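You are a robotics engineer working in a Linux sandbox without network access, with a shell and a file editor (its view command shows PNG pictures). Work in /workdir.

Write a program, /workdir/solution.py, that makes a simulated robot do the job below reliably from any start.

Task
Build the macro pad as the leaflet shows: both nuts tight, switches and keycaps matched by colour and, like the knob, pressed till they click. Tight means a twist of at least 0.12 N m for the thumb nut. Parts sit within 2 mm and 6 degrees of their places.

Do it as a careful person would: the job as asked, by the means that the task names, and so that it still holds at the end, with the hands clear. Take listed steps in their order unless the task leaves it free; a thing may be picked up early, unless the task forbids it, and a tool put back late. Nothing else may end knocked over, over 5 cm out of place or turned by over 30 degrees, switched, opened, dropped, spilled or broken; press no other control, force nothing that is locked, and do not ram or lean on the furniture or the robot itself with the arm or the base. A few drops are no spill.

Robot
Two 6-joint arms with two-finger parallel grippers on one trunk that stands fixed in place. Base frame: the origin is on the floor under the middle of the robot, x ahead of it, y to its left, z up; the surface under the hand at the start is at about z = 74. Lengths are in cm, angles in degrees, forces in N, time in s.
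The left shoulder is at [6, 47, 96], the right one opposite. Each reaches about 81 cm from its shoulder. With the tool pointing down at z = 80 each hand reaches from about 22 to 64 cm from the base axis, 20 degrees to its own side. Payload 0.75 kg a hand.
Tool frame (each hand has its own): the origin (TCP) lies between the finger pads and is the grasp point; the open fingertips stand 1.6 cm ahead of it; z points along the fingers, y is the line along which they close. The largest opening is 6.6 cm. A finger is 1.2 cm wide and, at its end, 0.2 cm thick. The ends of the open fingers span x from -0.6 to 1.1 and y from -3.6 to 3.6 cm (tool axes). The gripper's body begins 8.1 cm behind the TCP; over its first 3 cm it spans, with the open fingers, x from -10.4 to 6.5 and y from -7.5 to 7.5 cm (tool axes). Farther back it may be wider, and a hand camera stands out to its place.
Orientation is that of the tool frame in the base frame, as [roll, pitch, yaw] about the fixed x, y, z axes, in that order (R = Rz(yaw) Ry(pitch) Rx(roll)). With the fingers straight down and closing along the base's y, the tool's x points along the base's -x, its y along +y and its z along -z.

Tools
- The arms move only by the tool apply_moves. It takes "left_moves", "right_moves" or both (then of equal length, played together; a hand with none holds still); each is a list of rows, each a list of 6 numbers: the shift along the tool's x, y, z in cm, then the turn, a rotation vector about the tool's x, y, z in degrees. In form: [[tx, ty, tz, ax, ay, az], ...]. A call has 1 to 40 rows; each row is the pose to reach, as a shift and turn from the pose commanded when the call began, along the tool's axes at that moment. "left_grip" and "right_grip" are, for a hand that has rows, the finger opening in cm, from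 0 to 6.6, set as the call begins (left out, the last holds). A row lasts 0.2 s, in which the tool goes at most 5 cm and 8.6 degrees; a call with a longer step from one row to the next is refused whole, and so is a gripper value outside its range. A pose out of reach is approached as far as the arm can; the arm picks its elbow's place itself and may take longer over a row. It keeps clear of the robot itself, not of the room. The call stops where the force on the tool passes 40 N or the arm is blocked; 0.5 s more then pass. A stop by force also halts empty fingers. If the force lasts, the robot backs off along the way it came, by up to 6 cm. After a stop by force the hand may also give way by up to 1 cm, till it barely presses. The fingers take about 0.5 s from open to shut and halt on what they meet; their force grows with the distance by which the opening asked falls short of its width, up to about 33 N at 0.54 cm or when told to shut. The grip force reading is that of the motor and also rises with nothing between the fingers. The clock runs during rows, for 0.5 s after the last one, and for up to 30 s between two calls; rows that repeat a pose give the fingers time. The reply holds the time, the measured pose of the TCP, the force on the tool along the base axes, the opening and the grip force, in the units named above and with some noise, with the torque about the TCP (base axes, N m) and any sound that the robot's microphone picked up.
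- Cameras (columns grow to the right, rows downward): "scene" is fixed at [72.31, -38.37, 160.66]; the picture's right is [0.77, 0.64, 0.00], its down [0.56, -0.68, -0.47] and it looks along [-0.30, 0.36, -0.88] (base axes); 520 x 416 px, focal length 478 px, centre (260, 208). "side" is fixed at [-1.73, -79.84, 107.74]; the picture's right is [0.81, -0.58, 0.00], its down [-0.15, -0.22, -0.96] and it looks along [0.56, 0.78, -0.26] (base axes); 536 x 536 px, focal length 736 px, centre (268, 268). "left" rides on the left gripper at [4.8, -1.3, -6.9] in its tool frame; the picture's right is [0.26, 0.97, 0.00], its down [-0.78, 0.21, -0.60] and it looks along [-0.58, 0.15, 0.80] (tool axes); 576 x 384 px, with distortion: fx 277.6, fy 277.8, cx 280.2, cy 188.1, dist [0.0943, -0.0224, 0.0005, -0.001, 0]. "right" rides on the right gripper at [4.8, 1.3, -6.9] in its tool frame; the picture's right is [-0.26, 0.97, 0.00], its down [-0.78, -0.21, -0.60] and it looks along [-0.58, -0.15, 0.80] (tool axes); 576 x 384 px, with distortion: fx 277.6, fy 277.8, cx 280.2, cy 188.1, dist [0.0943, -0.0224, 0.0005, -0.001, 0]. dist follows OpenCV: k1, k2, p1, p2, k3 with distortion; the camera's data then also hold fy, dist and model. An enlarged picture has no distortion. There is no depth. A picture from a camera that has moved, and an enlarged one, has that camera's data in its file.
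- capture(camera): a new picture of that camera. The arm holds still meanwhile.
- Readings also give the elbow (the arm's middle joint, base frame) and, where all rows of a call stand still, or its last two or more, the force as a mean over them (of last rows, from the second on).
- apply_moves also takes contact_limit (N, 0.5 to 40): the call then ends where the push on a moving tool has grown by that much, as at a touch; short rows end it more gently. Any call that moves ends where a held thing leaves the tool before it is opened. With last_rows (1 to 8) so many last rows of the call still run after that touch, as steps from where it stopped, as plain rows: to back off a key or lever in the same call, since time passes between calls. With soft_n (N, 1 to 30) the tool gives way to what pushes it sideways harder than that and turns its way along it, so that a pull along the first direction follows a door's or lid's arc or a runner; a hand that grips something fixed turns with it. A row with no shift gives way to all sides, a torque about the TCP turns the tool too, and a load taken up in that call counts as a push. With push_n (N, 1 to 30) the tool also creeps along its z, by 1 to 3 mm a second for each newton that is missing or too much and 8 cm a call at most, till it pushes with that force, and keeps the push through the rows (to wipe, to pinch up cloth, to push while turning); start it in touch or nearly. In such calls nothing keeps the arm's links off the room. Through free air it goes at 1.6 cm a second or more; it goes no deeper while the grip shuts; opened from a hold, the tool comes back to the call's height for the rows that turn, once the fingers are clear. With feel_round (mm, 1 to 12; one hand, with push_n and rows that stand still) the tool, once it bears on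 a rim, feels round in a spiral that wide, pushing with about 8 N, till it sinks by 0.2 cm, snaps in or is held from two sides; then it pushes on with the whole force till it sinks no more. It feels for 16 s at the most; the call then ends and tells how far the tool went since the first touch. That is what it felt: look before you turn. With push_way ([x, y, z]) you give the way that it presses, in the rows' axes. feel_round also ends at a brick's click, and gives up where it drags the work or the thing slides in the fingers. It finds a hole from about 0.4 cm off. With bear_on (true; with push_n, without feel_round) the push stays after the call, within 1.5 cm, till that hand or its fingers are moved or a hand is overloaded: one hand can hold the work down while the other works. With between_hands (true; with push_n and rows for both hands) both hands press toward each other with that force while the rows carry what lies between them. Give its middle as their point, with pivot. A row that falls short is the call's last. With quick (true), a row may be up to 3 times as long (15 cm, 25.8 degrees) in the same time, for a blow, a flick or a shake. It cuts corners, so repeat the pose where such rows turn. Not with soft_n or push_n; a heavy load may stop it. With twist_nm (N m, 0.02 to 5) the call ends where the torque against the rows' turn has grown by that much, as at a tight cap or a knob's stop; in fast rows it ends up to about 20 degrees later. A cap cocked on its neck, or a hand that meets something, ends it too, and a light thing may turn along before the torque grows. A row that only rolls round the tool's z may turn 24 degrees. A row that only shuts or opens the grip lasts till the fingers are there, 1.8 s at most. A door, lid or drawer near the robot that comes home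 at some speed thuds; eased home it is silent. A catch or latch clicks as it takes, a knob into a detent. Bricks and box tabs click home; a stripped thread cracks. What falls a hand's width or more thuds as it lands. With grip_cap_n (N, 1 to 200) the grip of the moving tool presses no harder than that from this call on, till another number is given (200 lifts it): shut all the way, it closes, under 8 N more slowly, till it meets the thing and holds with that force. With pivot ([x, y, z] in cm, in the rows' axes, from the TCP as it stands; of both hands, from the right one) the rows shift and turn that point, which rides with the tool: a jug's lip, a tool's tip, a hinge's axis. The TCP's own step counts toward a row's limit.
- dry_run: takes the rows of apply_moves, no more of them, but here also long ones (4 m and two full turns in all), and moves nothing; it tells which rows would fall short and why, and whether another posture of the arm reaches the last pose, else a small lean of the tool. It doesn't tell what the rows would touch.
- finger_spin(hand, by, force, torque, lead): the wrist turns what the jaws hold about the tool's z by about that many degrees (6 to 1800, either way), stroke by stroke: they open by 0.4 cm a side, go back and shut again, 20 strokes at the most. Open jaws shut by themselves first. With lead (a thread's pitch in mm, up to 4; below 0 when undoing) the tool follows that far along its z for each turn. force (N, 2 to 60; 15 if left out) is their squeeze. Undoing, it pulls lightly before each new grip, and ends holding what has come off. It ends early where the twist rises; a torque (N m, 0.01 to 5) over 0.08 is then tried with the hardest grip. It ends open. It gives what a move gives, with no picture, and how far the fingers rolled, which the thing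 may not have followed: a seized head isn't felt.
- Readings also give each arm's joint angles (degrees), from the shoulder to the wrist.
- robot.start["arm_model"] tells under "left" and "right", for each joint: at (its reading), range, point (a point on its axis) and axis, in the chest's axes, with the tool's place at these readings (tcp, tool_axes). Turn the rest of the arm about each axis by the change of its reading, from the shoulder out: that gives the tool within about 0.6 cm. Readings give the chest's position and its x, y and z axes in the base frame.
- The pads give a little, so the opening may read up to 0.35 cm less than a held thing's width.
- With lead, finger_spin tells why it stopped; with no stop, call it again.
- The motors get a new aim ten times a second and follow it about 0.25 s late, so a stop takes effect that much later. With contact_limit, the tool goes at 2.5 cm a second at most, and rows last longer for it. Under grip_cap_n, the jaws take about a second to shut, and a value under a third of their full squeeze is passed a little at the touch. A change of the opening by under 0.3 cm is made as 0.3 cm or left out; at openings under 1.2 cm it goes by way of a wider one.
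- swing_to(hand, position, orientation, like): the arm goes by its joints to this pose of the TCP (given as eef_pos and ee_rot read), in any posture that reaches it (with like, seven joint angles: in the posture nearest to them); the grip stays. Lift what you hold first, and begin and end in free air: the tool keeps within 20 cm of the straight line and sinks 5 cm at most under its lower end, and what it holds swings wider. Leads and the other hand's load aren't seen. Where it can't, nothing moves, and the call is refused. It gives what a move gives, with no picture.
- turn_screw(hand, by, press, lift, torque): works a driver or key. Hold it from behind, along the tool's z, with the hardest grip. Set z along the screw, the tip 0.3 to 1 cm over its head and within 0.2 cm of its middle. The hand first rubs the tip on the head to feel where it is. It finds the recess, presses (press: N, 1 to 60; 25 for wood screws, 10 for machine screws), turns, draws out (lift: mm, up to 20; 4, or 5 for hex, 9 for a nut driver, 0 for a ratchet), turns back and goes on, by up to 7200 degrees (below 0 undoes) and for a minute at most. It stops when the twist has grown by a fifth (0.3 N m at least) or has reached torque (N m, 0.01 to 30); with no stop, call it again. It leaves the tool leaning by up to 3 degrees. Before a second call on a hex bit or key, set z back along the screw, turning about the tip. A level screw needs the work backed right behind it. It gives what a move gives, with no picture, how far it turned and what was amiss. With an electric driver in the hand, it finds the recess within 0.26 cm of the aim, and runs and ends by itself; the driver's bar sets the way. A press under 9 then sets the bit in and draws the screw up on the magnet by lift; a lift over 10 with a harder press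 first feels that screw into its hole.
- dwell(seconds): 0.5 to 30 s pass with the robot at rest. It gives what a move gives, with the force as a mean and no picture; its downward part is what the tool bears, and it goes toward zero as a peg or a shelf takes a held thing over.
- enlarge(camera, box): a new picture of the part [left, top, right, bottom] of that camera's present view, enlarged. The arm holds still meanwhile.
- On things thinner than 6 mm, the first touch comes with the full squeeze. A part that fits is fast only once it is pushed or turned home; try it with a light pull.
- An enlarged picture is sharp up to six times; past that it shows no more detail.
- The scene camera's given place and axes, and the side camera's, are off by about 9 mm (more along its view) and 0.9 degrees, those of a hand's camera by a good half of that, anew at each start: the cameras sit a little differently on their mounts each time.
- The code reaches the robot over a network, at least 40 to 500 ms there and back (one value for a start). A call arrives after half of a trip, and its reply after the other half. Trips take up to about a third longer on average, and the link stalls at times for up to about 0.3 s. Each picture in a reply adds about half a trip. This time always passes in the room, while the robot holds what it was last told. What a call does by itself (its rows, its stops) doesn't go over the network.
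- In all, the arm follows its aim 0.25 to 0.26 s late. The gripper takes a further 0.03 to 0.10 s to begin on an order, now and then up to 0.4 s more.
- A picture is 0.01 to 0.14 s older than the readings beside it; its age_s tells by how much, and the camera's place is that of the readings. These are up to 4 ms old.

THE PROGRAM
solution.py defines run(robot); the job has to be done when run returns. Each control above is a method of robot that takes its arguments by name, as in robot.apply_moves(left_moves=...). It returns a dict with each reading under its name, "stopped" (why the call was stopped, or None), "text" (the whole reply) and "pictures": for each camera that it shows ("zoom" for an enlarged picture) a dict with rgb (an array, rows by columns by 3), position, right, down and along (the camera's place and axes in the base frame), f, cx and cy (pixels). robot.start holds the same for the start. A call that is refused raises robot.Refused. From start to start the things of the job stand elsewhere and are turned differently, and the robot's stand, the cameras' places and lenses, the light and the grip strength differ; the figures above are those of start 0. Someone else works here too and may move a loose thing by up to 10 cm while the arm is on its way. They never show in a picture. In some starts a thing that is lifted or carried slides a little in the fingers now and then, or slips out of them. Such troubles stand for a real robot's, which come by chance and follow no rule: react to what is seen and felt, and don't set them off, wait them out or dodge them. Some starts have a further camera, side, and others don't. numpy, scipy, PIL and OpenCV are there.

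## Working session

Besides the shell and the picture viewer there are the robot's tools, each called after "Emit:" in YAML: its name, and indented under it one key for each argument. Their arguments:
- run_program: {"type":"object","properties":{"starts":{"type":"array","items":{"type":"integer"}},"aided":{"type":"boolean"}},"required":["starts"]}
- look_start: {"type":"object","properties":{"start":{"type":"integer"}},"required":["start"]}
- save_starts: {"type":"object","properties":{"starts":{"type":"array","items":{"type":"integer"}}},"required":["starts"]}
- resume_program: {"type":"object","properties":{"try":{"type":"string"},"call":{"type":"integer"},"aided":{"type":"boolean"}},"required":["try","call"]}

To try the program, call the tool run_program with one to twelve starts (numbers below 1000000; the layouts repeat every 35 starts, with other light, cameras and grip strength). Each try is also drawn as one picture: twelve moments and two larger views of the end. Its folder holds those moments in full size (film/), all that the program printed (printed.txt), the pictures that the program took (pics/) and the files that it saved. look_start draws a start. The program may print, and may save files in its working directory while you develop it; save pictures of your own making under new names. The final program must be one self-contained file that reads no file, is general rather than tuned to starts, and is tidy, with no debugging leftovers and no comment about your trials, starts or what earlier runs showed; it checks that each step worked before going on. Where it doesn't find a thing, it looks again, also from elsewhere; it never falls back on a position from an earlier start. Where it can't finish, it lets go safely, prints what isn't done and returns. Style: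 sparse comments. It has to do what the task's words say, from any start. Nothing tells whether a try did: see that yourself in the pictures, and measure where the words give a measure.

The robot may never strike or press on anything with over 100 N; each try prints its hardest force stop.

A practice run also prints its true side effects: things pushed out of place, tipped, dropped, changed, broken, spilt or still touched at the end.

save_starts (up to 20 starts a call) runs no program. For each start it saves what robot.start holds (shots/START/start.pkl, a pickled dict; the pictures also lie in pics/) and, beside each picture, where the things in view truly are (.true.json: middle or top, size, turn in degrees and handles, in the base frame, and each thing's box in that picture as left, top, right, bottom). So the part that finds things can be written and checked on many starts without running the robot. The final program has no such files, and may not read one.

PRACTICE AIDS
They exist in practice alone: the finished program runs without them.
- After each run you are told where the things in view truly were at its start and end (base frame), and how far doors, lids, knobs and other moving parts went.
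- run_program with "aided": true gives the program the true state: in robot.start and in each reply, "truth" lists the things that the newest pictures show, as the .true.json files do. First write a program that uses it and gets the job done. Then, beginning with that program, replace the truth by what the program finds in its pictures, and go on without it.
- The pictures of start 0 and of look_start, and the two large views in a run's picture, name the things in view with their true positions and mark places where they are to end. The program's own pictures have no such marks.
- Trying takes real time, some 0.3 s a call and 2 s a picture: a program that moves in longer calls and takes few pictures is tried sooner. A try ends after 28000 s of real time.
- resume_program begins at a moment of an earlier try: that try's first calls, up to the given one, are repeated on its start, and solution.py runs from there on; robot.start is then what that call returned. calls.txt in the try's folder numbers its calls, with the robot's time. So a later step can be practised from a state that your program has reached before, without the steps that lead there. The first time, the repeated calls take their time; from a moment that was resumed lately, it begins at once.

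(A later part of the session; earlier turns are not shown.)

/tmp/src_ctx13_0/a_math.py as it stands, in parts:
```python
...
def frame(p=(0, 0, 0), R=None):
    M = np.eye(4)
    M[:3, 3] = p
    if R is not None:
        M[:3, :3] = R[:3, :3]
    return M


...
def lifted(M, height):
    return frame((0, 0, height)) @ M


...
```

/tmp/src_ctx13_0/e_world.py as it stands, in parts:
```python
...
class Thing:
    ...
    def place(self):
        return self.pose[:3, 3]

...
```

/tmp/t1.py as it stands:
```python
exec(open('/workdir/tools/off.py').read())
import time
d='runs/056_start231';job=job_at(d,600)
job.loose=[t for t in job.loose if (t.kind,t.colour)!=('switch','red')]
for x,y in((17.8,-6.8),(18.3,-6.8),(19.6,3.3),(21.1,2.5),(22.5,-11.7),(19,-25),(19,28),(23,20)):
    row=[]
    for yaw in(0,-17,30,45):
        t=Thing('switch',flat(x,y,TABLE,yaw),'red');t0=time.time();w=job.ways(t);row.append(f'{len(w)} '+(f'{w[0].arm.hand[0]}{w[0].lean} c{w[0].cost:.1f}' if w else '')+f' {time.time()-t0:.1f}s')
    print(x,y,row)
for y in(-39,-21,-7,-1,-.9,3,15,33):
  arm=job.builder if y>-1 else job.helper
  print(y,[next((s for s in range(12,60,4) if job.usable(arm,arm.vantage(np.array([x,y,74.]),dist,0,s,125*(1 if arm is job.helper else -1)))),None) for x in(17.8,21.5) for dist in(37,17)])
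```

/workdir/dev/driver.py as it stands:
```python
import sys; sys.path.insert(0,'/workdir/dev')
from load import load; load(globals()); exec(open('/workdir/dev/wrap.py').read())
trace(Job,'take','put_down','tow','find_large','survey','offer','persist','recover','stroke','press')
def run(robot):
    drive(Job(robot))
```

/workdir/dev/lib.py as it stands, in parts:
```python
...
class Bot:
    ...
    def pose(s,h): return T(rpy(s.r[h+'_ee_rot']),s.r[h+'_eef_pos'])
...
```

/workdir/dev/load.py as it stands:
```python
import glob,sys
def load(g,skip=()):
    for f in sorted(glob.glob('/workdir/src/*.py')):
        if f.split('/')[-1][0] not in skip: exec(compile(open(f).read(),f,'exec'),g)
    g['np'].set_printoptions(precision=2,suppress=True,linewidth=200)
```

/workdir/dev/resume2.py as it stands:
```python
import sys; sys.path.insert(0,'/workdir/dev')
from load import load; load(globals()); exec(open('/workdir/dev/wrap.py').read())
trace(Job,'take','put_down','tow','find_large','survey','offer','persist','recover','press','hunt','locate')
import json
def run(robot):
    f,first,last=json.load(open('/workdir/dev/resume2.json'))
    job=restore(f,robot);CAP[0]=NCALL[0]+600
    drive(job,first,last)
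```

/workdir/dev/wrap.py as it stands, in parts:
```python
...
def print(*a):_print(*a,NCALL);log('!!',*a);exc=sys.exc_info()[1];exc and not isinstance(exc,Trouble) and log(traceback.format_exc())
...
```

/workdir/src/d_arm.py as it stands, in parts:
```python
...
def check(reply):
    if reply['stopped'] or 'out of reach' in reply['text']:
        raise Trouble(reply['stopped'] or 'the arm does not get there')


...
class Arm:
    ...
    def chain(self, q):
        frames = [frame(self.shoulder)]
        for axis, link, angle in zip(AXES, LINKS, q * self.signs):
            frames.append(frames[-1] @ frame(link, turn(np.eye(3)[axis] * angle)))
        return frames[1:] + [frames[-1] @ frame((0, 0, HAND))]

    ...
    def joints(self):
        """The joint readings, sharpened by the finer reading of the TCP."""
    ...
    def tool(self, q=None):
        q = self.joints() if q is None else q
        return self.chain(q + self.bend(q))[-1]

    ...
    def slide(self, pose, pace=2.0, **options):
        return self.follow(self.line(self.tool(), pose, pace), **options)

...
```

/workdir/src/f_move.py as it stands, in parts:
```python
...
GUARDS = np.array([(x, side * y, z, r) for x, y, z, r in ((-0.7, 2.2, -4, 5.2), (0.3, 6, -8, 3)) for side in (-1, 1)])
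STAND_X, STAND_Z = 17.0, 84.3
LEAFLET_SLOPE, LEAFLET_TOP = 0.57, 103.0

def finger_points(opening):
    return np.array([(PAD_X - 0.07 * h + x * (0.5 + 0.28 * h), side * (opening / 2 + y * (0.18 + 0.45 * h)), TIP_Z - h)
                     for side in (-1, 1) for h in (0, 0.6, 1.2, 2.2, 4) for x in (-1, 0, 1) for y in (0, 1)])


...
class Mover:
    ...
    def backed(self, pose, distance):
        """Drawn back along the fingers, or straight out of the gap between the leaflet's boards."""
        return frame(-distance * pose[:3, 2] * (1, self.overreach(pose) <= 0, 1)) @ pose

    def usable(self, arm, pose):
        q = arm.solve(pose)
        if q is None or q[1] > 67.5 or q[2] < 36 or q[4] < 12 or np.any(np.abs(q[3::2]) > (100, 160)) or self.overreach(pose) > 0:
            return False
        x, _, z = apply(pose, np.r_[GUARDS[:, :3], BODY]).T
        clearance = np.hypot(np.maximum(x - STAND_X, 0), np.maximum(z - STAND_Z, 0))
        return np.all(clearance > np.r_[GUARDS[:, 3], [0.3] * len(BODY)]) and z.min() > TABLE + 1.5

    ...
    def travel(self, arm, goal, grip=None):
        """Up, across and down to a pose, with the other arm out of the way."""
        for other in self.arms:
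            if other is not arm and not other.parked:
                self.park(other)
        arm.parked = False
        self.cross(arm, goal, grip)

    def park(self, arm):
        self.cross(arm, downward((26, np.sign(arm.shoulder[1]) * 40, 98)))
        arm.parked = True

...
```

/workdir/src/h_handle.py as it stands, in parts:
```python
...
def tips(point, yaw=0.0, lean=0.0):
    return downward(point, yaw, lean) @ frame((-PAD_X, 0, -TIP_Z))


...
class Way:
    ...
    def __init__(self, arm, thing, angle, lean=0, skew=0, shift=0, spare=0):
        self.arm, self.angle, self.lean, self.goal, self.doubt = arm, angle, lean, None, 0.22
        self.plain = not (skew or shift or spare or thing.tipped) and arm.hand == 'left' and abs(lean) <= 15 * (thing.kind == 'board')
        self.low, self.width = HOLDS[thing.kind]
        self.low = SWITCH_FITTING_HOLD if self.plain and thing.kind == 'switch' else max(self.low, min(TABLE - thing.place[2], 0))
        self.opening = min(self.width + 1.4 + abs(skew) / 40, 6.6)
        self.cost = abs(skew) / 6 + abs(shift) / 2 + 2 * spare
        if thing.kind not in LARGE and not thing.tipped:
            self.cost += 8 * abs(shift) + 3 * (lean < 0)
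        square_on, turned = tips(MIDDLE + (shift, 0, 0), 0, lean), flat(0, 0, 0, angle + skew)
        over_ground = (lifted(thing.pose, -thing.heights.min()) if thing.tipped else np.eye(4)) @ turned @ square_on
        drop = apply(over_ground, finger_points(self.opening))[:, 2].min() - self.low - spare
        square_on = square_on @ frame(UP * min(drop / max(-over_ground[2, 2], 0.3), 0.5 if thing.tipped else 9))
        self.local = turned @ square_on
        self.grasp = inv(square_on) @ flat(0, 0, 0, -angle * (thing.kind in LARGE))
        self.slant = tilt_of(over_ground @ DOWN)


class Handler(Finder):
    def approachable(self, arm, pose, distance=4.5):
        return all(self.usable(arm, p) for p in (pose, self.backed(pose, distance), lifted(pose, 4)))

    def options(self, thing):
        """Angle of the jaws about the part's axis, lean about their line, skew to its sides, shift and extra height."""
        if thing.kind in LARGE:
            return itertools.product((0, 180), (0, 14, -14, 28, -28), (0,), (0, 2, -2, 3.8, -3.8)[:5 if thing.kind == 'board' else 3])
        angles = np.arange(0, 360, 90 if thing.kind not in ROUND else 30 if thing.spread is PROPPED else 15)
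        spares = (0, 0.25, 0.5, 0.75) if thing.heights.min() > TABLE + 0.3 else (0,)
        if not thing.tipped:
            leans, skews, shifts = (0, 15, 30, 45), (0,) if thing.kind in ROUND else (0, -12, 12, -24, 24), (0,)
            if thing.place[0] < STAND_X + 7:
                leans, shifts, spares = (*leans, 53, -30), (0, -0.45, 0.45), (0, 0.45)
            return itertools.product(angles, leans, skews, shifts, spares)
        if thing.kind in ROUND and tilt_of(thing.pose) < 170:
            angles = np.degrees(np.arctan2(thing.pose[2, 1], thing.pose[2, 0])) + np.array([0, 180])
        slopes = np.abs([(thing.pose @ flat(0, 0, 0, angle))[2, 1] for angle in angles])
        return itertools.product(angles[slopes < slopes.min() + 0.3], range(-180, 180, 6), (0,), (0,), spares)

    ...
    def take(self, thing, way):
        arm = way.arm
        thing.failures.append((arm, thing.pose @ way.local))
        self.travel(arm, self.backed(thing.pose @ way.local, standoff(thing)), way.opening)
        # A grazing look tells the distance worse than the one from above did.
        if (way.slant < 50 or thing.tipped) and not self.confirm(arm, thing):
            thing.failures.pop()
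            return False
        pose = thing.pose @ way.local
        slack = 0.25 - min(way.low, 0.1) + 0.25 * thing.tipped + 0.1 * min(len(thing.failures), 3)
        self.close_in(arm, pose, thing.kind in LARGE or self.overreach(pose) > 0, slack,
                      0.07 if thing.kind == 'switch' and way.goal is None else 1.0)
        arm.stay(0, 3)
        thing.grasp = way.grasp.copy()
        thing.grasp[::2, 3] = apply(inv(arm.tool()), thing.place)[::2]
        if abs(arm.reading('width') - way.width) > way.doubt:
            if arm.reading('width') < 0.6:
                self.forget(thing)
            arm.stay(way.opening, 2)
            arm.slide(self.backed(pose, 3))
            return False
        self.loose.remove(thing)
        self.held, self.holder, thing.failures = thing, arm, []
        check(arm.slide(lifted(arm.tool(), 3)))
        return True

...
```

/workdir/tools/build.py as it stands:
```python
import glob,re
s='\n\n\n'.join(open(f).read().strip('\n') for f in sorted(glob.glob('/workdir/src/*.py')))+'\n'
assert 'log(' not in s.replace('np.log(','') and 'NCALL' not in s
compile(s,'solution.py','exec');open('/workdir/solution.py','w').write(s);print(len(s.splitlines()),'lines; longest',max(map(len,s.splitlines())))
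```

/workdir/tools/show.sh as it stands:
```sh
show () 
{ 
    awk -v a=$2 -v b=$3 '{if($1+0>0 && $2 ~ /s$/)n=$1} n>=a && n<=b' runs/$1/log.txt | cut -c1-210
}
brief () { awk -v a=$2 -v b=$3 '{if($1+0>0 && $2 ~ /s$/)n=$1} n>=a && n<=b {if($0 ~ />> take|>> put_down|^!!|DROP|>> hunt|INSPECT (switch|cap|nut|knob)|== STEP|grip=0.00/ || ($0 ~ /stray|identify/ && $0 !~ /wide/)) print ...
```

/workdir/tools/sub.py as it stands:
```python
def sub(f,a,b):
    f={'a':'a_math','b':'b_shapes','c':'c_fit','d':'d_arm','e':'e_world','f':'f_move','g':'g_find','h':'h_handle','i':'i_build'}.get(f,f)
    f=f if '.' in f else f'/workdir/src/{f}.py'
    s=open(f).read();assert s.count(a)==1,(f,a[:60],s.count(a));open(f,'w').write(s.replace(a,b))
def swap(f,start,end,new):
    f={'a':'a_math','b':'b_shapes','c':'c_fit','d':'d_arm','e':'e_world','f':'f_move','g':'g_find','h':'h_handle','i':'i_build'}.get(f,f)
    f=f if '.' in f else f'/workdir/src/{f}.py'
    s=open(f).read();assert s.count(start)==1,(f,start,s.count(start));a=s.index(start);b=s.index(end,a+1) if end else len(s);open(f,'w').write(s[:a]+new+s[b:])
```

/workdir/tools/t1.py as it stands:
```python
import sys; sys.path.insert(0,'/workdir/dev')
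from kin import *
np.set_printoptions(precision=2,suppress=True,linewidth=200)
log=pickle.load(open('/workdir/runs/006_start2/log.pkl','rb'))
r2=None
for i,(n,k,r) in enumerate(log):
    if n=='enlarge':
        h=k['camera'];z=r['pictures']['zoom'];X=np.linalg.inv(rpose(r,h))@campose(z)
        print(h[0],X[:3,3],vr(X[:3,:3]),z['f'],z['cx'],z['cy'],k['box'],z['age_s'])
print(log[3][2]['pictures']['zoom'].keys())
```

```bash
cd /workdir; cat > solution.py <<'E'
import sys; sys.path.insert(0,'/workdir/dev')
from load import load; load(globals())
def run(robot):
    job=Job(robot);arm=job.helper
    job.leaflet=90;job.park(job.builder);job.builder.parked=True
    job.travel(arm,tips((27,-7,80),180,45),3.0)
    q=arm.joints();start=arm.chain(q+sag(q)+arm.lag)[-1]
    first=True
    for head,lean,z in((180,45,74.1),(180,53,74.1),(180,60,74.1),(165,53,74.1),(180,53,72.6),(180,53,75.6),(0,-30,74.1),(0,-40,74.1)):
        if head==0 and first is not None:
            job.travel(arm,tips((27,-7,80),0,-30),3.0);q=arm.joints();start=arm.chain(q+sag(q)+arm.lag)[-1];first=None
        xs=np.arange(20,14.9,-.25)
        rows=[gap(start,tips((x,-7,z),head,lean)).tolist() for x in xs]
        r=robot.dry_run(right_moves=rows)
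        ok=[x for x in xs if job.usable(arm,tips((x,-7,z),head,lean))]
        print(head,lean,z,'model',ok and min(ok),r['text'][:420].replace('\n',' | '))
E
```

```text
(no output)
```

Emit:
run_program:
  starts: [231]

```text
start 231: the program ran to its end; ended at 23 s after 13 calls; force stops 0; side effects: none; picture: runs/058_start231/film.png
truly, at the start (base frame, cm): macro pad case middle [47.0, 8.0, 75.6], turned -90.0 degrees; circuit board middle [36.0, 14.2, 75.9], turned -140.0 degrees; switch plate middle [48.9, 31.2, 75.5], turned -73.0 degrees; thumb nut middle [31.9, 14.0, 74.5], turned -48.0 degrees; thumb nut middle [34.4, 5.3, 74.5], turned -110.0 degrees; pad switch middle [38.3, -5.1, 74.8], turned -135.0 degrees; pad switch middle [21.1, 2.5, 74.8], turned -20.0 degrees; pad switch middle [45.0, -20.2, 74.8], turned 160.0 degrees; pad switch middle [29.2, -22.1, 74.8], turned -149.0 degrees; pad switch middle [54.4, 5.9, 74.8], turned -79.0 degrees; pad switch middle [45.4, -7.6, 74.8], turned -77.0 degrees; pad switch middle [40.3, -14.5, 74.8], turned -119.0 degrees; pad keycap middle [52.4, -4.6, 74.6], turned -62.0 degrees; pad keycap middle [42.5, -2.8, 74.6], turned -100.0 degrees; pad keycap middle [38.1, -9.5, 74.6], turned -27.0 degrees; pad keycap middle [44.3, -12.7, 74.6], turned -120.0 degrees
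truly, at the end (base frame, cm): macro pad case middle [47.0, 8.0, 75.6], turned -90.0 degrees; circuit board middle [36.0, 14.2, 75.9], turned -140.0 degrees; switch plate middle [48.9, 31.2, 75.5], turned -73.0 degrees; thumb nut middle [31.9, 14.0, 74.5], turned -48.0 degrees; thumb nut middle [34.4, 5.3, 74.5], turned -110.0 degrees; pad switch middle [38.3, -5.1, 74.8], turned -135.0 degrees; pad switch middle [21.1, 2.5, 74.8], turned -20.0 degrees; pad switch middle [45.0, -20.2, 74.8], turned 160.0 degrees; pad switch middle [29.2, -22.1, 74.8], turned -149.0 degrees; pad switch middle [54.4, 5.9, 74.8], turned -79.0 degrees; pad switch middle [45.4, -7.6, 74.8], turned -77.0 degrees; pad switch middle [40.3, -14.5, 74.8], turned -119.0 degrees; pad keycap middle [52.4, -4.6, 74.6], turned -62.0 degrees; pad keycap middle [42.5, -2.8, 74.6], turned -100.0 degrees; pad keycap middle [38.1, -9.5, 74.6], turned -27.0 degrees; pad keycap middle [44.3, -12.7, 74.6], turned -120.0 degrees
180 45 74.1 model 19.0 right hand would fall short: row 14, 15, 16, 17, 18, 19, 20, 21 (row 14: the arm would meet the robot's body; short by 0.3 cm and 0.0 degrees; no clear posture reaches the last pose from here)
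180 53 74.1 model [] right hand would fall short: row 16, 17, 18, 19, 20, 21 (row 16: the arm would meet the robot's body; short by 0.4 cm and 0.0 degrees; no clear posture reaches the last pose from here)
180 60 74.1 model [] right hand would fall short: row 18, 19, 20, 21 (row 18: the arm would meet the robot's body; short by 0.5 cm and 0.0 degrees; no clear posture reaches the last pose from here)
165 53 74.1 model [] right hand would fall short: row 13, 14, 15, 16, 17, 18, 19, 20, 21 (row 13: the arm would meet the robot's body; short by 0.4 cm and 0.0 degrees; no clear posture reaches the last pose from here)
180 53 72.6 model [] right hand would fall short: row 20, 21 (row 20: the arm would meet the robot's body; short by 0.4 cm and 0.0 degrees; no clear posture reaches the last pose from here; it does with the tool turned by [0.0, 15.0, 0.0] degrees about the base axes)
180 53 75.6 model 18.5 right hand would fall short: row 12, 13, 14, 15, 16, 17, 18, 19, 20, 21 (row 12: the arm would meet the robot's body; short by 0.3 cm and 0.0 degrees; no clear posture reaches the last pose from here)
0 -30 74.1 model 18.5 right hand would fall short: row 13, 14, 15, 16, 17, 18, 19, 20, 21 (row 13: the arm would meet the robot's body; short by 0.3 cm and 0.0 degrees; no clear posture reaches the last pose from here)
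0 -40 74.1 model [] right hand would fall short: row 15, 16, 17, 18, 19, 20, 21 (row 15: the arm would meet the robot's body; short by 0.3 cm and 0.0 degrees; no clear posture reaches the last pose from here)
```

```bash
cd /workdir; cat > /tmp/e.py <<'E'
from sub import *
sub('f',"STAND_X, STAND_Z = 17.0, 84.3","STAND_X, STAND_Z, STAND_BELOW = 17.0, 84.3, 81.5")
sub('f',"""        clearance = np.hypot(np.maximum(x - STAND_X, 0), np.maximum(z - STAND_Z, 0))
""","""        beneath = np.maximum(STAND_BELOW - z, 0) * (np.arange(len(z)) < len(GUARDS))
        clearance = np.hypot(np.maximum(x - STAND_X, 0), np.maximum(z - STAND_Z, beneath))
""")
sub('f',"""def finger_points(opening):""","""def aloft(pose):
    \"\"\"Lifted off the table, and drawn out from under the rim of the robot's stand.\"\"\"
    return frame((3 * (pose[0, 3] < STAND_X + 5), 0, 3.5)) @ pose


def finger_points(opening):""")
sub('h',"(pose, self.backed(pose, distance), lifted(pose, 4))","(pose, self.backed(pose, distance), lifted(aloft(pose), 0.5))")
sub('h',"""        self.held, self.holder, thing.failures = thing, arm, []
        check(arm.slide(lifted(arm.tool(), 3)))""","""        self.held, self.holder, thing.failures = thing, arm, []
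        check(arm.slide(aloft(arm.tool())))""")
sub('f',"0, 3.5)) @ pose","0, 3)) @ pose")
sub('h',"lifted(aloft(pose), 0.5)","lifted(aloft(pose), 1)")
sub('h',"""            leans, skews, shifts = (0, 15, 30, 45), (0,) if thing.kind in ROUND else (0, -12, 12, -24, 24), (0,)
            if thing.place[0] < STAND_X + 7:
                leans, shifts, spares = (*leans, 53, -30), (0, -0.45, 0.45), (0, 0.45)
            return itertools.product(angles, leans, skews, shifts, spares)
""","""            leans, skews = (0, 15, 30, 45), (0,) if thing.kind in ROUND else (0, -12, 12, -24, 24)
            if thing.place[0] < STAND_X + 7:
                leans, spares = (*leans, 53, -30), (0, 0.2, 0.4)
            return itertools.product(angles, leans, skews, (0,), spares)
""")
sub('h',"""        self.cost = abs(skew) / 6 + abs(shift) / 2 + 2 * spare
        if thing.kind not in LARGE and not thing.tipped:
            self.cost += 8 * abs(shift) + 3 * (lean < 0)
""","""        self.cost = abs(skew) / 6 + abs(shift) / 2 + 2 * spare + 3 * (lean < 0 and thing.kind in STOCK and not thing.tipped)
""")
E
PYTHONPATH=tools python /tmp/e.py; sed -i "s/c{w\[0\].cost:.1f}/c{w[0].cost:.1f} g{w[0].grasp[2,3]:.2f}/; s/((17.8,-6.8),/((17.3,-6.8),(17.8,-6.8),/" /tmp/t1.py; python /tmp/t1.py | head -9; cp dev/resume2.py solution.py; sed -i 's/+600/+200/' solution.py
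```

```text
17.3 -6.8 ['0  0.1s', '0  0.1s', '0  0.1s', '0  0.1s']
17.8 -6.8 ['4 r-30 c6.0 g2.13 0.1s', '3 r53 c8.6 g2.19 0.1s', '2 r53 c10.6 g2.19 0.1s', '0  0.1s']
18.3 -6.8 ['9 r-30 c5.6 g1.90 0.1s', '14 r53 c7.0 g2.52 0.1s', '10 l53 c8.7 g2.52 0.1s', '0  0.1s']
19.6 3.3 ['48 l45 c4.7 g1.88 0.2s', '47 r45 c4.6 g1.88 0.2s', '26 l-30 c5.8 g1.90 0.2s', '29 l-30 c7.5 g1.90 0.2s']
21.1 2.5 ['73 r30 c3.6 g1.90 0.2s', '76 r30 c3.5 g1.90 0.2s', '59 l45 c4.7 g1.88 0.2s', '63 r45 c4.6 g1.88 0.2s']
22.5 -11.7 ['60 r15 c2.6 g1.86 0.2s', '77 r15 c2.9 g2.07 0.2s', '76 l30 c5.1 g1.90 0.2s', '78 l30 c3.5 g2.13 0.2s']
19 -25 ['11 r-30 c5.3 g1.90 0.1s', '9 r-30 c5.4 g1.90 0.1s', '6 r-30 c7.3 g1.90 0.1s', '6 r-30 c9.3 g1.90 0.1s']
19 28 ['11 l-30 c5.4 g1.90 0.1s', '9 l-30 c5.3 g1.90 0.1s', '6 l-30 c7.4 g1.90 0.1s', '6 l-30 c9.3 g1.90 0.1s']
23 20 ['58 l15 c2.7 g1.86 0.2s', '59 l15 c2.8 g1.86 0.2s', '70 l15 c2.8 g2.07 0.2s', '60 l30 c3.7 g1.90 0.2s']
```

Emit:
resume_program:
  try: "056_start231"
  call: 598

```text
start 231: the program ran to its end; ended at 1215 s after 68 calls; force stops 0; side effects: none; picture: runs/059_start231/film.png
truly, at the start (base frame, cm): macro pad case middle [47.0, 8.0, 75.6], turned -90.0 degrees; circuit board middle [36.0, 14.2, 75.9], turned -140.0 degrees; switch plate middle [48.9, 31.2, 75.5], turned -73.0 degrees; thumb nut middle [31.9, 14.0, 74.5], turned -48.0 degrees; thumb nut middle [34.4, 5.3, 74.5], turned -110.0 degrees; pad switch middle [38.3, -5.1, 74.8], turned -135.0 degrees; pad switch middle [21.1, 2.5, 74.8], turned -20.0 degrees; pad switch middle [45.0, -20.2, 74.8], turned 160.0 degrees; pad switch middle [29.2, -22.1, 74.8], turned -149.0 degrees; pad switch middle [54.4, 5.9, 74.8], turned -79.0 degrees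; pad switch middle [45.4, -7.6, 74.8], turned -77.0 degrees; pad switch middle [40.3, -14.5, 74.8], turned -119.0 degrees; pad keycap middle [52.4, -4.6, 74.6], turned -62.0 degrees; pad keycap middle [42.5, -2.8, 74.6], turned -100.0 degrees; pad keycap middle [38.1, -9.5, 74.6], turned -27.0 degrees; pad keycap middle [44.3, -12.7, 74.6], turned -120.0 degrees
truly, at the end (base frame, cm): macro pad case middle [45.5, 11.0, 75.6], turned -127.0 degrees; circuit board middle [45.6, 10.9, 76.5], turned -127.0 degrees; switch plate middle [45.4, 11.0, 76.0], turned -127.0 degrees; thumb nut middle [41.6, 5.9, 76.8], turned -35.0 degrees; thumb nut middle [49.3, 16.2, 76.8], turned -83.0 degrees; pad switch middle [38.3, -5.1, 74.8], turned -135.0 degrees; pad switch middle [49.1, 13.2, 76.6], turned -127.0 degrees; pad switch middle [45.0, -20.2, 74.8], turned 160.0 degrees; pad switch middle [29.2, -22.1, 74.8], turned -149.0 degrees; pad switch middle [45.9, 9.0, 76.6], turned 143.0 degrees; pad switch middle [45.4, -7.6, 74.8], turned -77.0 degrees; pad switch middle [47.5, 11.1, 76.6], turned 143.0 degrees; pad keycap middle [52.4, -4.6, 74.6], turned -62.0 degrees; pad keycap middle [42.5, -2.8, 74.6], turned -100.0 degrees; pad keycap middle [38.1, -9.5, 74.6], turned -27.0 degrees; pad keycap middle [44.3, -12.7, 74.6], turned -120.0 degrees
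end cpu 3 real 106 [666]
```

```bash
cd /workdir; . tools/show.sh; show 056_start229 78 100 | grep -v "^ *\(fit\|search\)" | cut -c1-150; echo; show 056_start231 418 440 | grep -v "^ *\(fit\|search\)" | cut -c1-190; echo; brief 056_start230 700 960; python tools/margins.py 056 2>&1 | tail -30
```

```text
78 143s l apply 17r grip=2.20 -> [45.34, 22.16, 83.53] F[-4.4, 3.4, 0.7] Tz0.1 w2.2 g0.1 
79 143s l enlar camera=left box=[25, 39, 373, 272] 
80 146s l apply 11r -> [45.46, 22.28, 77.97] F[-0.9, -0.4, 1.7] Tz0.03 w2.2 g0.1 
81 147s l apply 2r -> [45.35, 22.18, 77.66] F[-1.5, -0.2, 1.1] Tz0.03 w2.2 g0.0 
      sink -0.0 [0.15 0.02 0.  ] [-0.4  -0.47  0.01]
82 148s l apply 3r grip=0.00 -> [45.46, 22.16, 77.63] F[-0.3, 0.1, 5.1] Tz0.04 w0.42 g32.6 
83 152s l apply 14r -> [38.08, 22.09, 77.57] F[6.0, -4.2, -5.8] Tz-0.05 w0.42 g32.9 
84 153s l apply 1r -> [38.06, 22.08, 77.57] F[-1.1, 1.2, -3.1] Tz-0.02 w0.4 g32.7 
85 154s l apply 2r grip=2.80 -> [38.04, 22.09, 77.58] F[-0.8, 0.5, -0.3] Tz-0.04 w2.8 g0.0 
86 156s l apply 5r -> [37.92, 21.98, 81.57] F[-0.8, 0.4, -3.0] Tz0.02 w2.8 g0.1 
87 158s l apply 9r grip=6.60 -> [42.18, 18.07, 91.6] F[-3.2, 3.4, 0.5] Tz0.05 w6.6 g0.1 
88 158s l enlar camera=left box=[128, 0, 432, 202] 
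<< tow 
89 161s l apply 8r grip=6.60 -> [42.22, 16.5, 83.89] F[0.8, 0.6, 1.6] Tz0.01 w6.6 g0.0 
90 161s l enlar camera=left box=[86, 0, 480, 262] 
>> take board way(left a180 l0 sl0 p1 o6.5 c1.4 None) [122]
91 165s l apply 19r grip=6.53 -> [39.1, 45.47, 83.02] F[3.9, 0.0, -1.3] Tz0.1 w6.6 g0.0 
92 165s l enlar camera=left box=[108, 0, 450, 228] 
93 169s l apply 12r -> [38.87, 45.55, 76.68] F[1.0, -1.0, 1.8] Tz0.08 w6.6 g0.1 
94 170s l apply 2r -> [38.64, 45.59, 76.3] F[-3.2, 0.7, 2.1] Tz0.03 w6.6 g0.0 
95 171s l apply 2r -> [38.82, 45.55, 76.17] F[-3.8, -0.8, 5.7] Tz-0.03 w6.58 g0.0 
96 172s l apply 2r -> [38.91, 45.57, 76.15] F[-5.1, -0.6, 9.9] Tz-0.13 w6.55 g0.0 
      sink 0.36 [-0.03 -0.03 -0.36] [-0.06  0.21 -0.34]
!! the board: the fingers do not get down beside the part
>> recover [129]
97 173s l apply 1r -> [38.98, 45.52, 76.16] F[1.8, -0.2, -0.5] Tz-0.03 w6.6 g0.0 
98 175s l apply 7r -> [38.94, 45.46, 80.23] F[-0.8, -0.2, -2.5] Tz0.03 w6.6 g0.1 
<< recover 
99 181s l apply 28r grip=6.60 -> [36.87, 46.06, 102.45] F[1.3, -0.9, -3.8] Tz-0.02 w6.6 g0.0 
100 181s l enlar camera=left box=[95, 0, 465, 246] 

418 780s l apply quick=True 19r -> [40.36, 5.74, 78.34] F[3.9, -5.7, -2.2] Tz-0.04 w2.76 g0.0 
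419 780s l apply 2r -> [40.21, 5.7, 78.31] F[-2.5, 3.8, 0.3] Tz0.01 w2.76 g0.1 
420 782s l apply 2r -> [40.19, 5.72, 78.2] F[-3.1, 3.6, 1.5] Tz0.07 w2.76 g0.0 
      sink 0.05 [ 0.07 -0.01 -0.05] [ 0.64 -0.09  0.27]
421 783s l apply 2r grip=0.00 -> [40.23, 5.72, 78.18] F[-3.4, 5.1, 1.5] Tz0.09 w1.68 g28.5 
422 793s l apply twist_nm=0.12 33r -> [39.19, 5.1, 78.14] F[1.5, -3.5, -0.7] Tz0.19 w1.61 g28.1 
423 794s l apply 3r -> [39.2, 5.04, 78.14] F[-2.6, -1.3, 0.4] Tz0.27 w1.61 g28.1 
424 796s l apply 3r -> [39.25, 5.03, 78.15] F[-2.7, -1.5, -3.0] Tz-0.01 w1.54 g28.0 
425 797s l apply 3r -> [39.28, 5.05, 78.12] F[-0.3, -2.0, -0.8] Tz0.03 w1.47 g27.6 
426 798s l apply 3r -> [39.37, 5.23, 78.15] F[1.4, -0.6, 0.1] Tz0.0 w0.0 g22.0 stopped in row 3 (left hand): the held thing left the tool; the commanded pose is now the 
!! nut 2: stopped in row 3 (left hand): the held thing left the tool; the commanded pose is now the 
>> recover [764]
427 799s l apply 1r -> [39.35, 5.25, 78.12] F[-2.3, 3.2, 0.5] Tz-0.08 w0.0 g21.6 
428 800s l apply 2r grip=2.60 -> [39.32, 5.26, 78.04] F[-3.1, 5.8, 1.7] Tz-0.07 w2.59 g0.0 
429 802s l apply 7r -> [39.32, 5.29, 81.19] F[1.7, -1.1, -2.3] Tz-0.02 w2.59 g0.2 
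<< recover 
430 808s l apply 27r grip=6.60 -> [43.98, 10.23, 91.9] F[0.0, 0.1, -2.5] Tz-0.07 w6.61 g0.1 
431 808s l enlar camera=left box=[131, 0, 434, 201] 
432 813s l apply 17r grip=3.00 -> [40.84, 4.39, 82.58] F[-0.4, -0.4, 1.6] Tz0.08 w3.01 g0.1 
433 813s l enlar camera=left box=[162, 27, 390, 179] 
   INSPECT nut 0.85 [-0.02 -0.01 -0.05  0.02 -0.39 -0.1 ] 
434 813s l enlar camera=left box=[162, 27, 390, 179] 
   INSPECT nut 0.87 [-0.01 -0.   -0.06  0.11 -0.73 -0.1 ] 
>> stroke   [776]
435 821s l apply 34r grip=2.80 -> [41.14, 4.86, 80.69] F[0.3, -0.5, 2.2] Tz-0.1 w2.69 g0.1 
436 823s l apply 10r grip=2.80 -> [41.15, 5.15, 79.97] F[2.0, -1.5, 1.1] Tz-0.02 w2.69 g0.0 
437 825s l apply 6r -> [41.21, 5.01, 78.54] F[0.5, -0.7, 1.8] Tz0.09 w2.69 g0.1 
438 826s l apply 2r -> [41.18, 5.06, 78.41] F[0.0, -0.6, 1.5] Tz0.06 w2.69 g0.0 
439 827s l apply 2r -> [41.18, 5.05, 78.21] F[1.1, -0.6, 0.9] Tz0.08 w2.69 g0.0 
      sink 0.09 [-0.05  0.03 -0.09] [-0.18 -0.1   0.17]
440 828s l apply 2r grip=0.00 -> [41.17, 5.05, 78.2] F[1.1, -1.6, 3.6] Tz0.09 w1.68 g27.4 

701: 701 1252s l apply 3r grip=0.00 -> [27.94, 0.58, 75.89] F[-1.5, 2.1, 3.9] Tz-0.01 w1.46 g32.5 
719: INSPECT switch 0.69 [ 0.01 0.01 0.08 -0.52 1. -0.38] 
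735: INSPECT switch 0.69 [ 0.02 0.03 -0.07 0.96 0.4 0.34] clicked
735: >> take purple switch way(right a0 l0 sl0 p0 o2.9 c0.4 [30. 2.]) [1213]
738: identify switch 0.73 410 0.36 0.67
738: stray purple switch 0.73 [40.32 -6.51 74.62] tilt 2 
742: 742 1314s r apply 3r grip=0.00 -> [40.19, -6.74, 75.44] F[-0.9, -1.3, 2.8] Tz0.01 w1.46 g33.2 
743: >> put_down [1225]
752: >> take purple switch way(left a270 l0 sl0 p1 o2.9 c0.4 None) [1234]
755: identify switch 0.78 404 0.4 0.65
755: stray purple switch 0.78 [30.02 2.12 74.62] tilt 2 
759: 759 1348s l apply 3r grip=0.00 -> [30.0, 1.63, 75.91] F[-2.6, 3.8, 3.2] Tz-0.02 w1.46 g33.2 
849: !! the purple switch: the purple switch does not enter its place
851: >> put_down [1358]
865: INSPECT switch 0.5 [-0.01 0.01 -0.34 0.57 2.13 -0.1 ] 
865: >> take purple switch way(left a0 l0 sl0 p1 o2.9 c0.4 None) [1376]
867: identify switch 0.76 402 0.41 0.66
867: stray purple switch 0.76 [29.96 2.08 74.62] tilt 1 
878: 878 1498s l apply 3r grip=0.00 -> [29.96, 1.41, 75.97] F[-1.4, 1.9, 1.3] Tz0.01 w1.46 g32.6 
917: INSPECT switch 0.71 [-0. 0.03 0.13 0.35 0.79 -0.04] 
932: INSPECT switch 0.7 [ 0. 0.02 -0.03 0.93 0.51 0.47] clicked
932: >> take blue switch way(right a0 l0 sl0 p0 o2.9 c0.0 [28. 1.]) [1453]
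935: identify switch 0.74 385 -0.66 0.38
935: stray blue switch 0.75 [ 29.18 -18.49 74.62] tilt 2 
941: 941 1583s r apply 3r grip=0.00 -> [29.15, -18.87, 75.65] F[-1.4, -1.9, 1.5] Tz0.02 w1.46 g33.4 
942: >> put_down [1464]
951: >> take blue switch way(left a270 l0 sl0 p1 o2.9 c0.5 None) [1473]
954: identify switch 0.76 402 -0.7 0.38
954: stray blue switch 0.75 [28.02 1.08 74.61] tilt 1 
957: 957 1615s l apply 3r grip=0.00 -> [27.95, 0.51, 75.97] F[-1.0, -0.5, 4.0] Tz-0.01 w1.46 g32.7 
final -h plate 12 median -0.07 -0.13@056_230:249 -0.1@056_238:262 -0.09@056_231:222 -0.08@056_229:172 -0.08@056_234:229
final -h switch 79 median 0.05 -0.02@056_240:766 -0.01@056_230:672 0.0@056_230:541 0.0@056_232:701 0.0@056_235:622
final -tilt board 12 median -0.3 -1.1@056_239:106 -0.9@056_237:227 -0.4@056_232:136 -0.3@056_229:133 -0.3@056_230:169
final -tilt cap 77 median -0.7 -2.1@056_232:1270 -1.9@056_232:1049 -1.8@056_238:1088 -1.6@056_238:1322 -1.6@056_240:916
final -tilt knob 11 median -1.0 -1.5@056_238:1375 -1.4@056_232:1383 -1.1@056_233:1337 -1.1@056_240:1217 -1.0@056_234:1490
final -tilt nut 24 median -0.6 -1.7@056_230:492 -1.2@056_230:398 -1.2@056_234:515 -1.2@056_240:355 -1.0@056_235:372
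final -tilt plate 12 median -0.4 -1.2@056_230:249 -1.0@056_231:222 -0.7@056_240:177 -0.6@056_232:175 -0.6@056_233:220
final -tilt switch 79 median -0.5 -1.9@056_235:411 -1.8@056_232:885 -1.7@056_235:452 -1.6@056_234:813 -1.5@056_232:637
final -xy board 12 median -0.04 -0.06@056_230:169 -0.06@056_232:136 -0.06@056_235:123 -0.06@056_238:220 -0.06@056_240:140
final -xy cap 77 median -0.02 -0.07@056_238:1255 -0.06@056_238:1205 -0.05@056_232:1049 -0.05@056_232:1160 -0.05@056_232:1224
final -xy knob 11 median -0.03 -0.04@056_232:1383 -0.04@056_235:1232 -0.04@056_237:1528 -0.04@056_238:1375 -0.04@056_239:1251
final -xy nut 24 median -0.03 -0.06@056_234:396 -0.06@056_236:360 -0.05@056_232:327 -0.05@056_235:372 -0.04@056_230:398
final -xy plate 12 median -0.04 -0.08@056_234:229 -0.08@056_236:185 -0.06@056_230:249 -0.06@056_235:168 -0.06@056_239:143
final -xy switch 79 median -0.02 -0.04@056_230:735 -0.04@056_235:411 -0.04@056_237:574 -0.04@056_237:634 -0.04@056_237:966
final score board 12 median 0.89 0.81@056_238:220 0.82@056_239:106 0.83@056_240:140 0.87@056_236:145 0.88@056_229:133
final score cap 77 median 0.77 0.7@056_238:1255 0.7@056_238:1322 0.71@056_238:1161 0.71@056_238:1205 0.71@056_240:916
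final score knob 11 median 0.68 0.55@056_237:1528 0.59@056_233:1337 0.61@056_236:1418 0.62@056_232:1383 0.67@056_230:1501
final score nut 24 median 0.8 0.76@056_231:333 0.76@056_237:469 0.77@056_230:398 0.77@056_230:492 0.77@056_235:372
final score plate 12 median 0.97 0.94@056_237:268 0.95@056_235:168 0.95@056_239:143 0.96@056_231:222 0.96@056_233:220
final score switch 79 median 0.8 0.7@056_237:770 0.7@056_237:901 0.71@056_237:634 0.71@056_237:832 0.72@056_237:966
gauge cap 151 median 0.84 0.74@056_229:1184 0.76@056_235:860 0.76@056_236:1326 0.76@056_238:1216 0.77@056_233:1181
gauge knob 22 median 0.63 0.58@056_237:1488 0.59@056_236:1397 0.6@056_235:1193 0.61@056_230:1451 0.61@056_232:1355
gauge nut 30 median 0.74 0.69@056_234:436 0.7@056_230:307 0.7@056_233:97 0.7@056_237:388 0.71@056_237:288
gauge switch 142 median 0.75 0.58@056_230:620 0.63@056_237:865 0.67@056_234:911 0.67@056_237:731 0.67@056_237:800
identify cap 153 median 0.8 0.11@056_231:602 0.34@056_230:277 0.35@056_230:275 0.4@056_232:1329 0.44@056_230:273
identify knob 25 median 0.68 0.21@056_233:462 0.22@056_239:400 0.57@056_237:1481 0.58@056_236:1391 0.61@056_233:1291
identify nut 28 median 0.74 0.64@056_237:380 0.66@056_233:329 0.66@056_237:279 0.68@056_235:282 0.69@056_231:335
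identify switch 137 median 0.72 0.62@056_230:613 0.64@056_232:660 0.64@056_237:594 0.64@056_237:654 0.64@056_240:550
pad count 732 median 1405 202@056_235:140 205@056_235:108 215@056_234:174 244@056_239:91 258@056_230:155
pad score 732 median 0.8 0.58@056_236:107 0.58@056_238:181 0.62@056_230:155 0.62@056_234:1490 0.63@056_231:151
```

```bash
cd /workdir; . tools/show.sh; show 056_start230 759 790 | cut -c1-150; show 056_start230 865 865;  show 056_start230 878 917 | grep  "sink\|fit\|INSP" | cut -c1-150
```

```text
759 1348s l apply 3r grip=0.00 -> [30.0, 1.63, 75.91] F[-2.6, 3.8, 3.2] Tz-0.02 w1.46 g33.2 
760 1350s l apply 5r -> [29.91, 1.74, 78.68] F[0.2, 0.8, -2.0] Tz-0.01 w1.46 g33.2 
<< take True
>> offer  [1246]
761 1355s l apply 22r -> [44.04, 10.99, 81.13] F[-3.7, 3.0, 0.7] Tz0.08 w1.46 g32.8 
762 1355s l enlar camera=left box=[181, 91, 332, 192] 
      fit switch 0.75 519 [ 0.03  0.02 -0.08  0.13  0.72 -0.  ] 
763 1355s l enlar camera=left box=[127, 5, 398, 185] 
      search pad 0.79 1115 [-0.03 -0.02  0.   -0.09 -0.01  0.09] 
      fit pad 0.79 1859 [-0.   -0.    0.   -0.05 -0.   -0.01] 
      EMPTY switch 0.46 [ 0.01  0.01 -0.21  0.78 -0.31 -0.03]
764 1357s l apply 6r -> [44.12, 10.99, 78.87] F[0.8, -1.0, 2.4] Tz0.04 w1.46 g32.8 
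765 1358s l apply 2r -> [44.14, 11.24, 78.64] F[2.9, -2.0, -1.1] Tz-0.02 w1.46 g33.0 
766 1359s l apply 2r -> [43.93, 11.42, 78.64] F[-3.9, 3.1, -0.1] Tz0.02 w1.46 g32.5 
767 1360s l apply 2r -> [44.03, 11.24, 78.76] F[-4.0, 3.2, -0.5] Tz0.01 w1.46 g33.0 
768 1362s l apply 2r -> [43.99, 11.28, 78.43] F[-4.0, 4.1, 0.6] Tz0.05 w1.46 g33.0 
769 1362s l apply 2r -> [44.1, 11.19, 78.22] F[-2.1, 0.5, 1.7] Tz0.03 w1.46 g33.2 
770 1364s l apply 2r -> [44.09, 11.18, 78.2] F[-2.8, 2.7, 4.1] Tz0.05 w1.46 g32.7 
771 1365s l apply 2r -> [44.09, 11.18, 78.2] F[-3.8, 3.8, 6.1] Tz0.05 w1.46 g32.8 
      sink 0.39 [-0.07  0.1  -0.39] [-0.18  0.21  0.03]
772 1366s l apply 4r -> [44.15, 11.16, 78.52] F[6.7, -4.8, -2.5] Tz0.01 w1.46 g33.3 
773 1367s l apply 2r -> [43.94, 11.33, 78.54] F[-1.8, 2.2, -1.0] Tz0.04 w1.46 g33.2 
774 1368s l apply 2r -> [43.98, 11.29, 78.55] F[-0.9, 0.6, -0.2] Tz0.06 w1.46 g33.3 
775 1369s l apply 2r -> [44.19, 11.15, 78.52] F[0.7, -1.9, 1.3] Tz0.05 w1.46 g33.1 
776 1370s l apply 2r -> [44.17, 11.17, 78.35] F[0.8, -0.9, 2.1] Tz0.02 w1.46 g33.0 
777 1371s l apply 2r -> [44.2, 11.14, 78.3] F[1.5, -0.1, 1.9] Tz0.06 w1.46 g32.9 
778 1372s l apply 2r -> [44.19, 11.17, 78.28] F[-0.3, 0.5, 5.4] Tz0.09 w1.46 g33.2 
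779 1373s l apply 2r -> [44.2, 11.17, 78.27] F[-0.4, 0.0, 6.7] Tz0.04 w1.46 g32.6 
      sink 0.45 [-0.2   0.12 -0.45] [ 0.37  0.38 -0.  ]
780 1375s l apply 4r -> [44.14, 11.22, 78.52] F[0.6, -0.5, -3.3] Tz-0.01 w1.46 g33.4 
781 1376s l apply 2r -> [44.19, 11.18, 78.53] F[-1.5, 0.3, 1.3] Tz0.03 w1.46 g33.2 
782 1377s l apply 2r -> [44.21, 11.19, 78.47] F[-0.6, 0.5, 1.4] Tz0.04 w1.46 g33.0 
783 1378s l apply 2r -> [44.19, 11.19, 78.28] F[-0.6, 1.8, 3.1] Tz0.05 w1.46 g32.6 
784 1379s l apply 2r -> [44.2, 11.18, 78.27] F[-1.6, 2.1, 7.0] Tz0.03 w1.46 g33.0 
      sink 0.45 [-0.11  0.1  -0.45] [ 0.16  0.23 -0.05]
785 1380s l apply 4r -> [44.09, 11.15, 78.56] F[4.7, -4.4, -2.4] Tz-0.02 w1.46 g33.0 
786 1382s l apply 2r -> [43.93, 11.3, 78.59] F[-2.8, 2.0, -1.1] Tz0.0 w1.46 g32.6 
787 1383s l apply 2r -> [44.09, 11.11, 78.64] F[-1.4, 0.4, 1.4] Tz0.02 w1.46 g33.6 
788 1384s l apply 2r -> [44.1, 11.14, 78.62] F[-0.4, 0.2, 1.2] Tz0.01 w1.46 g33.3 
789 1385s l apply 2r -> [44.08, 11.19, 78.54] F[0.7, -0.1, 1.9] Tz-0.01 w1.46 g33.1 
790 1386s l apply 2r -> [44.09, 11.19, 78.49] F[-0.1, 0.4, 1.2] Tz0.0 w1.46 g32.7 
865 1478s l enlar camera=left box=[143, 13, 381, 172] 
      search pad 0.79 1445 [-0.01  0.01 -0.02 -0.17 -0.02  0.09] 
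      fit pad 0.79 2408 [-0.   -0.   -0.   -0.03 -0.   -0.01] 
   INSPECT switch 0.5 [-0.01  0.01 -0.34  0.57  2.13 -0.1 ] 
   INSPECT stem 0.33 [0.01 0.   0.06 0.19 1.21 0.18] 
>> take purple switch way(left a0 l0 sl0 p1 o2.9 c0.4 None) [1376]
      fit switch 0.74 501 [ 0.04  0.01 -0.07  0.15  1.4   0.07] 
      fit pad 0.8 1868 [-0.   -0.    0.   -0.01  0.01  0.  ] 
      sink 0.36 [-0.03  0.05 -0.36] [-0.01 -0.06  0.02]
      sink 0.37 [-0.06  0.02 -0.37] [0.13 0.05 0.  ]
      sink 0.1 [ 0.03  0.02 -0.1 ] [ 0.07  0.11 -0.11]
      fit pad 0.79 2374 [ 0.   -0.   -0.   -0.02 -0.   -0.  ] 
   INSPECT switch 0.71 [-0.    0.03  0.13  0.35  0.79 -0.04] 
   INSPECT stem 0.92 [ 0.   -0.   -0.05 -0.02  0.59 -0.03] 
```

```bash
cd /workdir; . tools/show.sh; show 056_start230 759 850 | grep  "sink\|fit\|INSP" | cut -c1-150; cat > /tmp/t2.py <<'E'
import glob,re,collections
for run in('049','056'):
  C=collections.defaultdict(list)
  for d in sorted(glob.glob(f'runs/{run}_start*')):
    kind=None;n=None
    for l in open(d+'/log.txt'):
        m=re.match(r'>> take (?:\w+ )?(board|plate|nut|switch|cap|knob)',l)
        if m:kind=m[1]
        if l.startswith('>> offer'):n=0
        if n is not None and l.strip().startswith('sink'):n+=1
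        if n is not None and (l.startswith('<< offer') or l.startswith('!!')):
            if n:C[kind].append((n,d[-3:]))
            n=None
  for k,v in C.items():print(run,k,sorted(collections.Counter(n for n,_ in v).items()),[x for x in v if x[0]>2])
E
python /tmp/t2.py
```

```text
      fit switch 0.75 519 [ 0.03  0.02 -0.08  0.13  0.72 -0.  ] 
      fit pad 0.79 1859 [-0.   -0.    0.   -0.05 -0.   -0.01] 
      sink 0.39 [-0.07  0.1  -0.39] [-0.18  0.21  0.03]
      sink 0.45 [-0.2   0.12 -0.45] [ 0.37  0.38 -0.  ]
      sink 0.45 [-0.11  0.1  -0.45] [ 0.16  0.23 -0.05]
      sink 0.35 [-0.14  0.06 -0.35] [ 0.1  -0.01  0.03]
      fit switch 0.75 520 [-0.    0.01 -0.    0.28  0.08  0.25] 
      fit pad 0.78 1874 [-0.   -0.    0.   -0.03  0.01 -0.01] 
      sink 0.38 [-0.1   0.15 -0.38] [0.14 0.34 0.06]
      sink 0.45 [-0.24  0.18 -0.45] [0.51 0.42 0.03]
      sink 0.45 [-0.19  0.13 -0.45] [0.49 0.39 0.04]
      sink 0.42 [-0.12  0.07 -0.42] [0.28 0.26 0.02]
      fit switch 0.74 520 [ 0.   -0.   -0.    0.11  0.01  0.05] 
      fit pad 0.78 1883 [-0.   -0.    0.   -0.    0.   -0.01] 
      sink 0.45 [-0.01  0.01 -0.45] [0.06 0.09 0.08]
      sink 0.45 [-0.06  0.09 -0.45] [ 0.11  0.27 -0.04]
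049 board [(1, 9), (2, 1), (3, 1), (5, 1)] [(5, '180'), (3, '197')]
049 plate [(1, 11), (2, 1), (10, 1)] [(10, '205')]
049 nut [(1, 14), (2, 3), (3, 1), (4, 5), (5, 1)] [(4, '185'), (4, '190'), (4, '190'), (5, '191'), (4, '200'), (3, '202'), (4, '204')]
049 switch [(1, 63), (2, 8), (3, 3), (4, 6), (5, 2), (6, 1), (8, 1), (10, 2)] [(4, '180'), (4, '180'), (6, '180'), (4, '185'), (8, '194'), (3, '194'), (3, '201'), (4, '201'), (4, '204'), (5, '204'), (10, '205'), (3, '205'), (10, '205'), (5, '205'), (4, '205')]
049 cap [(1, 69), (2, 7), (3, 1), (4, 3)] [(4, '190'), (3, '190'), (4, '194'), (4, '201')]
049 knob [(1, 7), (2, 1), (3, 1), (4, 2)] [(4, '186'), (3, '191'), (4, '197')]
056 board [(1, 11), (5, 1)] [(5, '237')]
056 plate [(1, 10), (2, 1), (5, 1)] [(5, '230')]
056 nut [(1, 20), (2, 1), (3, 1), (5, 1), (9, 1)] [(5, '232'), (9, '236'), (3, '236')]
056 switch [(1, 51), (2, 16), (3, 1), (4, 6), (5, 4), (10, 1)] [(5, '229'), (4, '229'), (10, '230'), (3, '230'), (5, '233'), (4, '233'), (4, '234'), (4, '234'), (5, '236'), (5, '237'), (4, '239'), (4, '239')]
056 cap [(1, 64), (2, 6), (3, 2), (4, 2), (5, 1), (7, 1), (8, 1)] [(3, '235'), (3, '236'), (4, '236'), (8, '236'), (5, '237'), (4, '237'), (7, '237')]
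056 knob [(1, 10), (2, 1)] []
```

```bash
cd /workdir; python tools/build.py && python -m pyflakes solution.py 2>&1 | head; awk 'length>135' solution.py | wc -l; cp dev/driver.py solution.py
```

```text
2117 lines; longest 134
python3.13: No module named pyflakes
0
```

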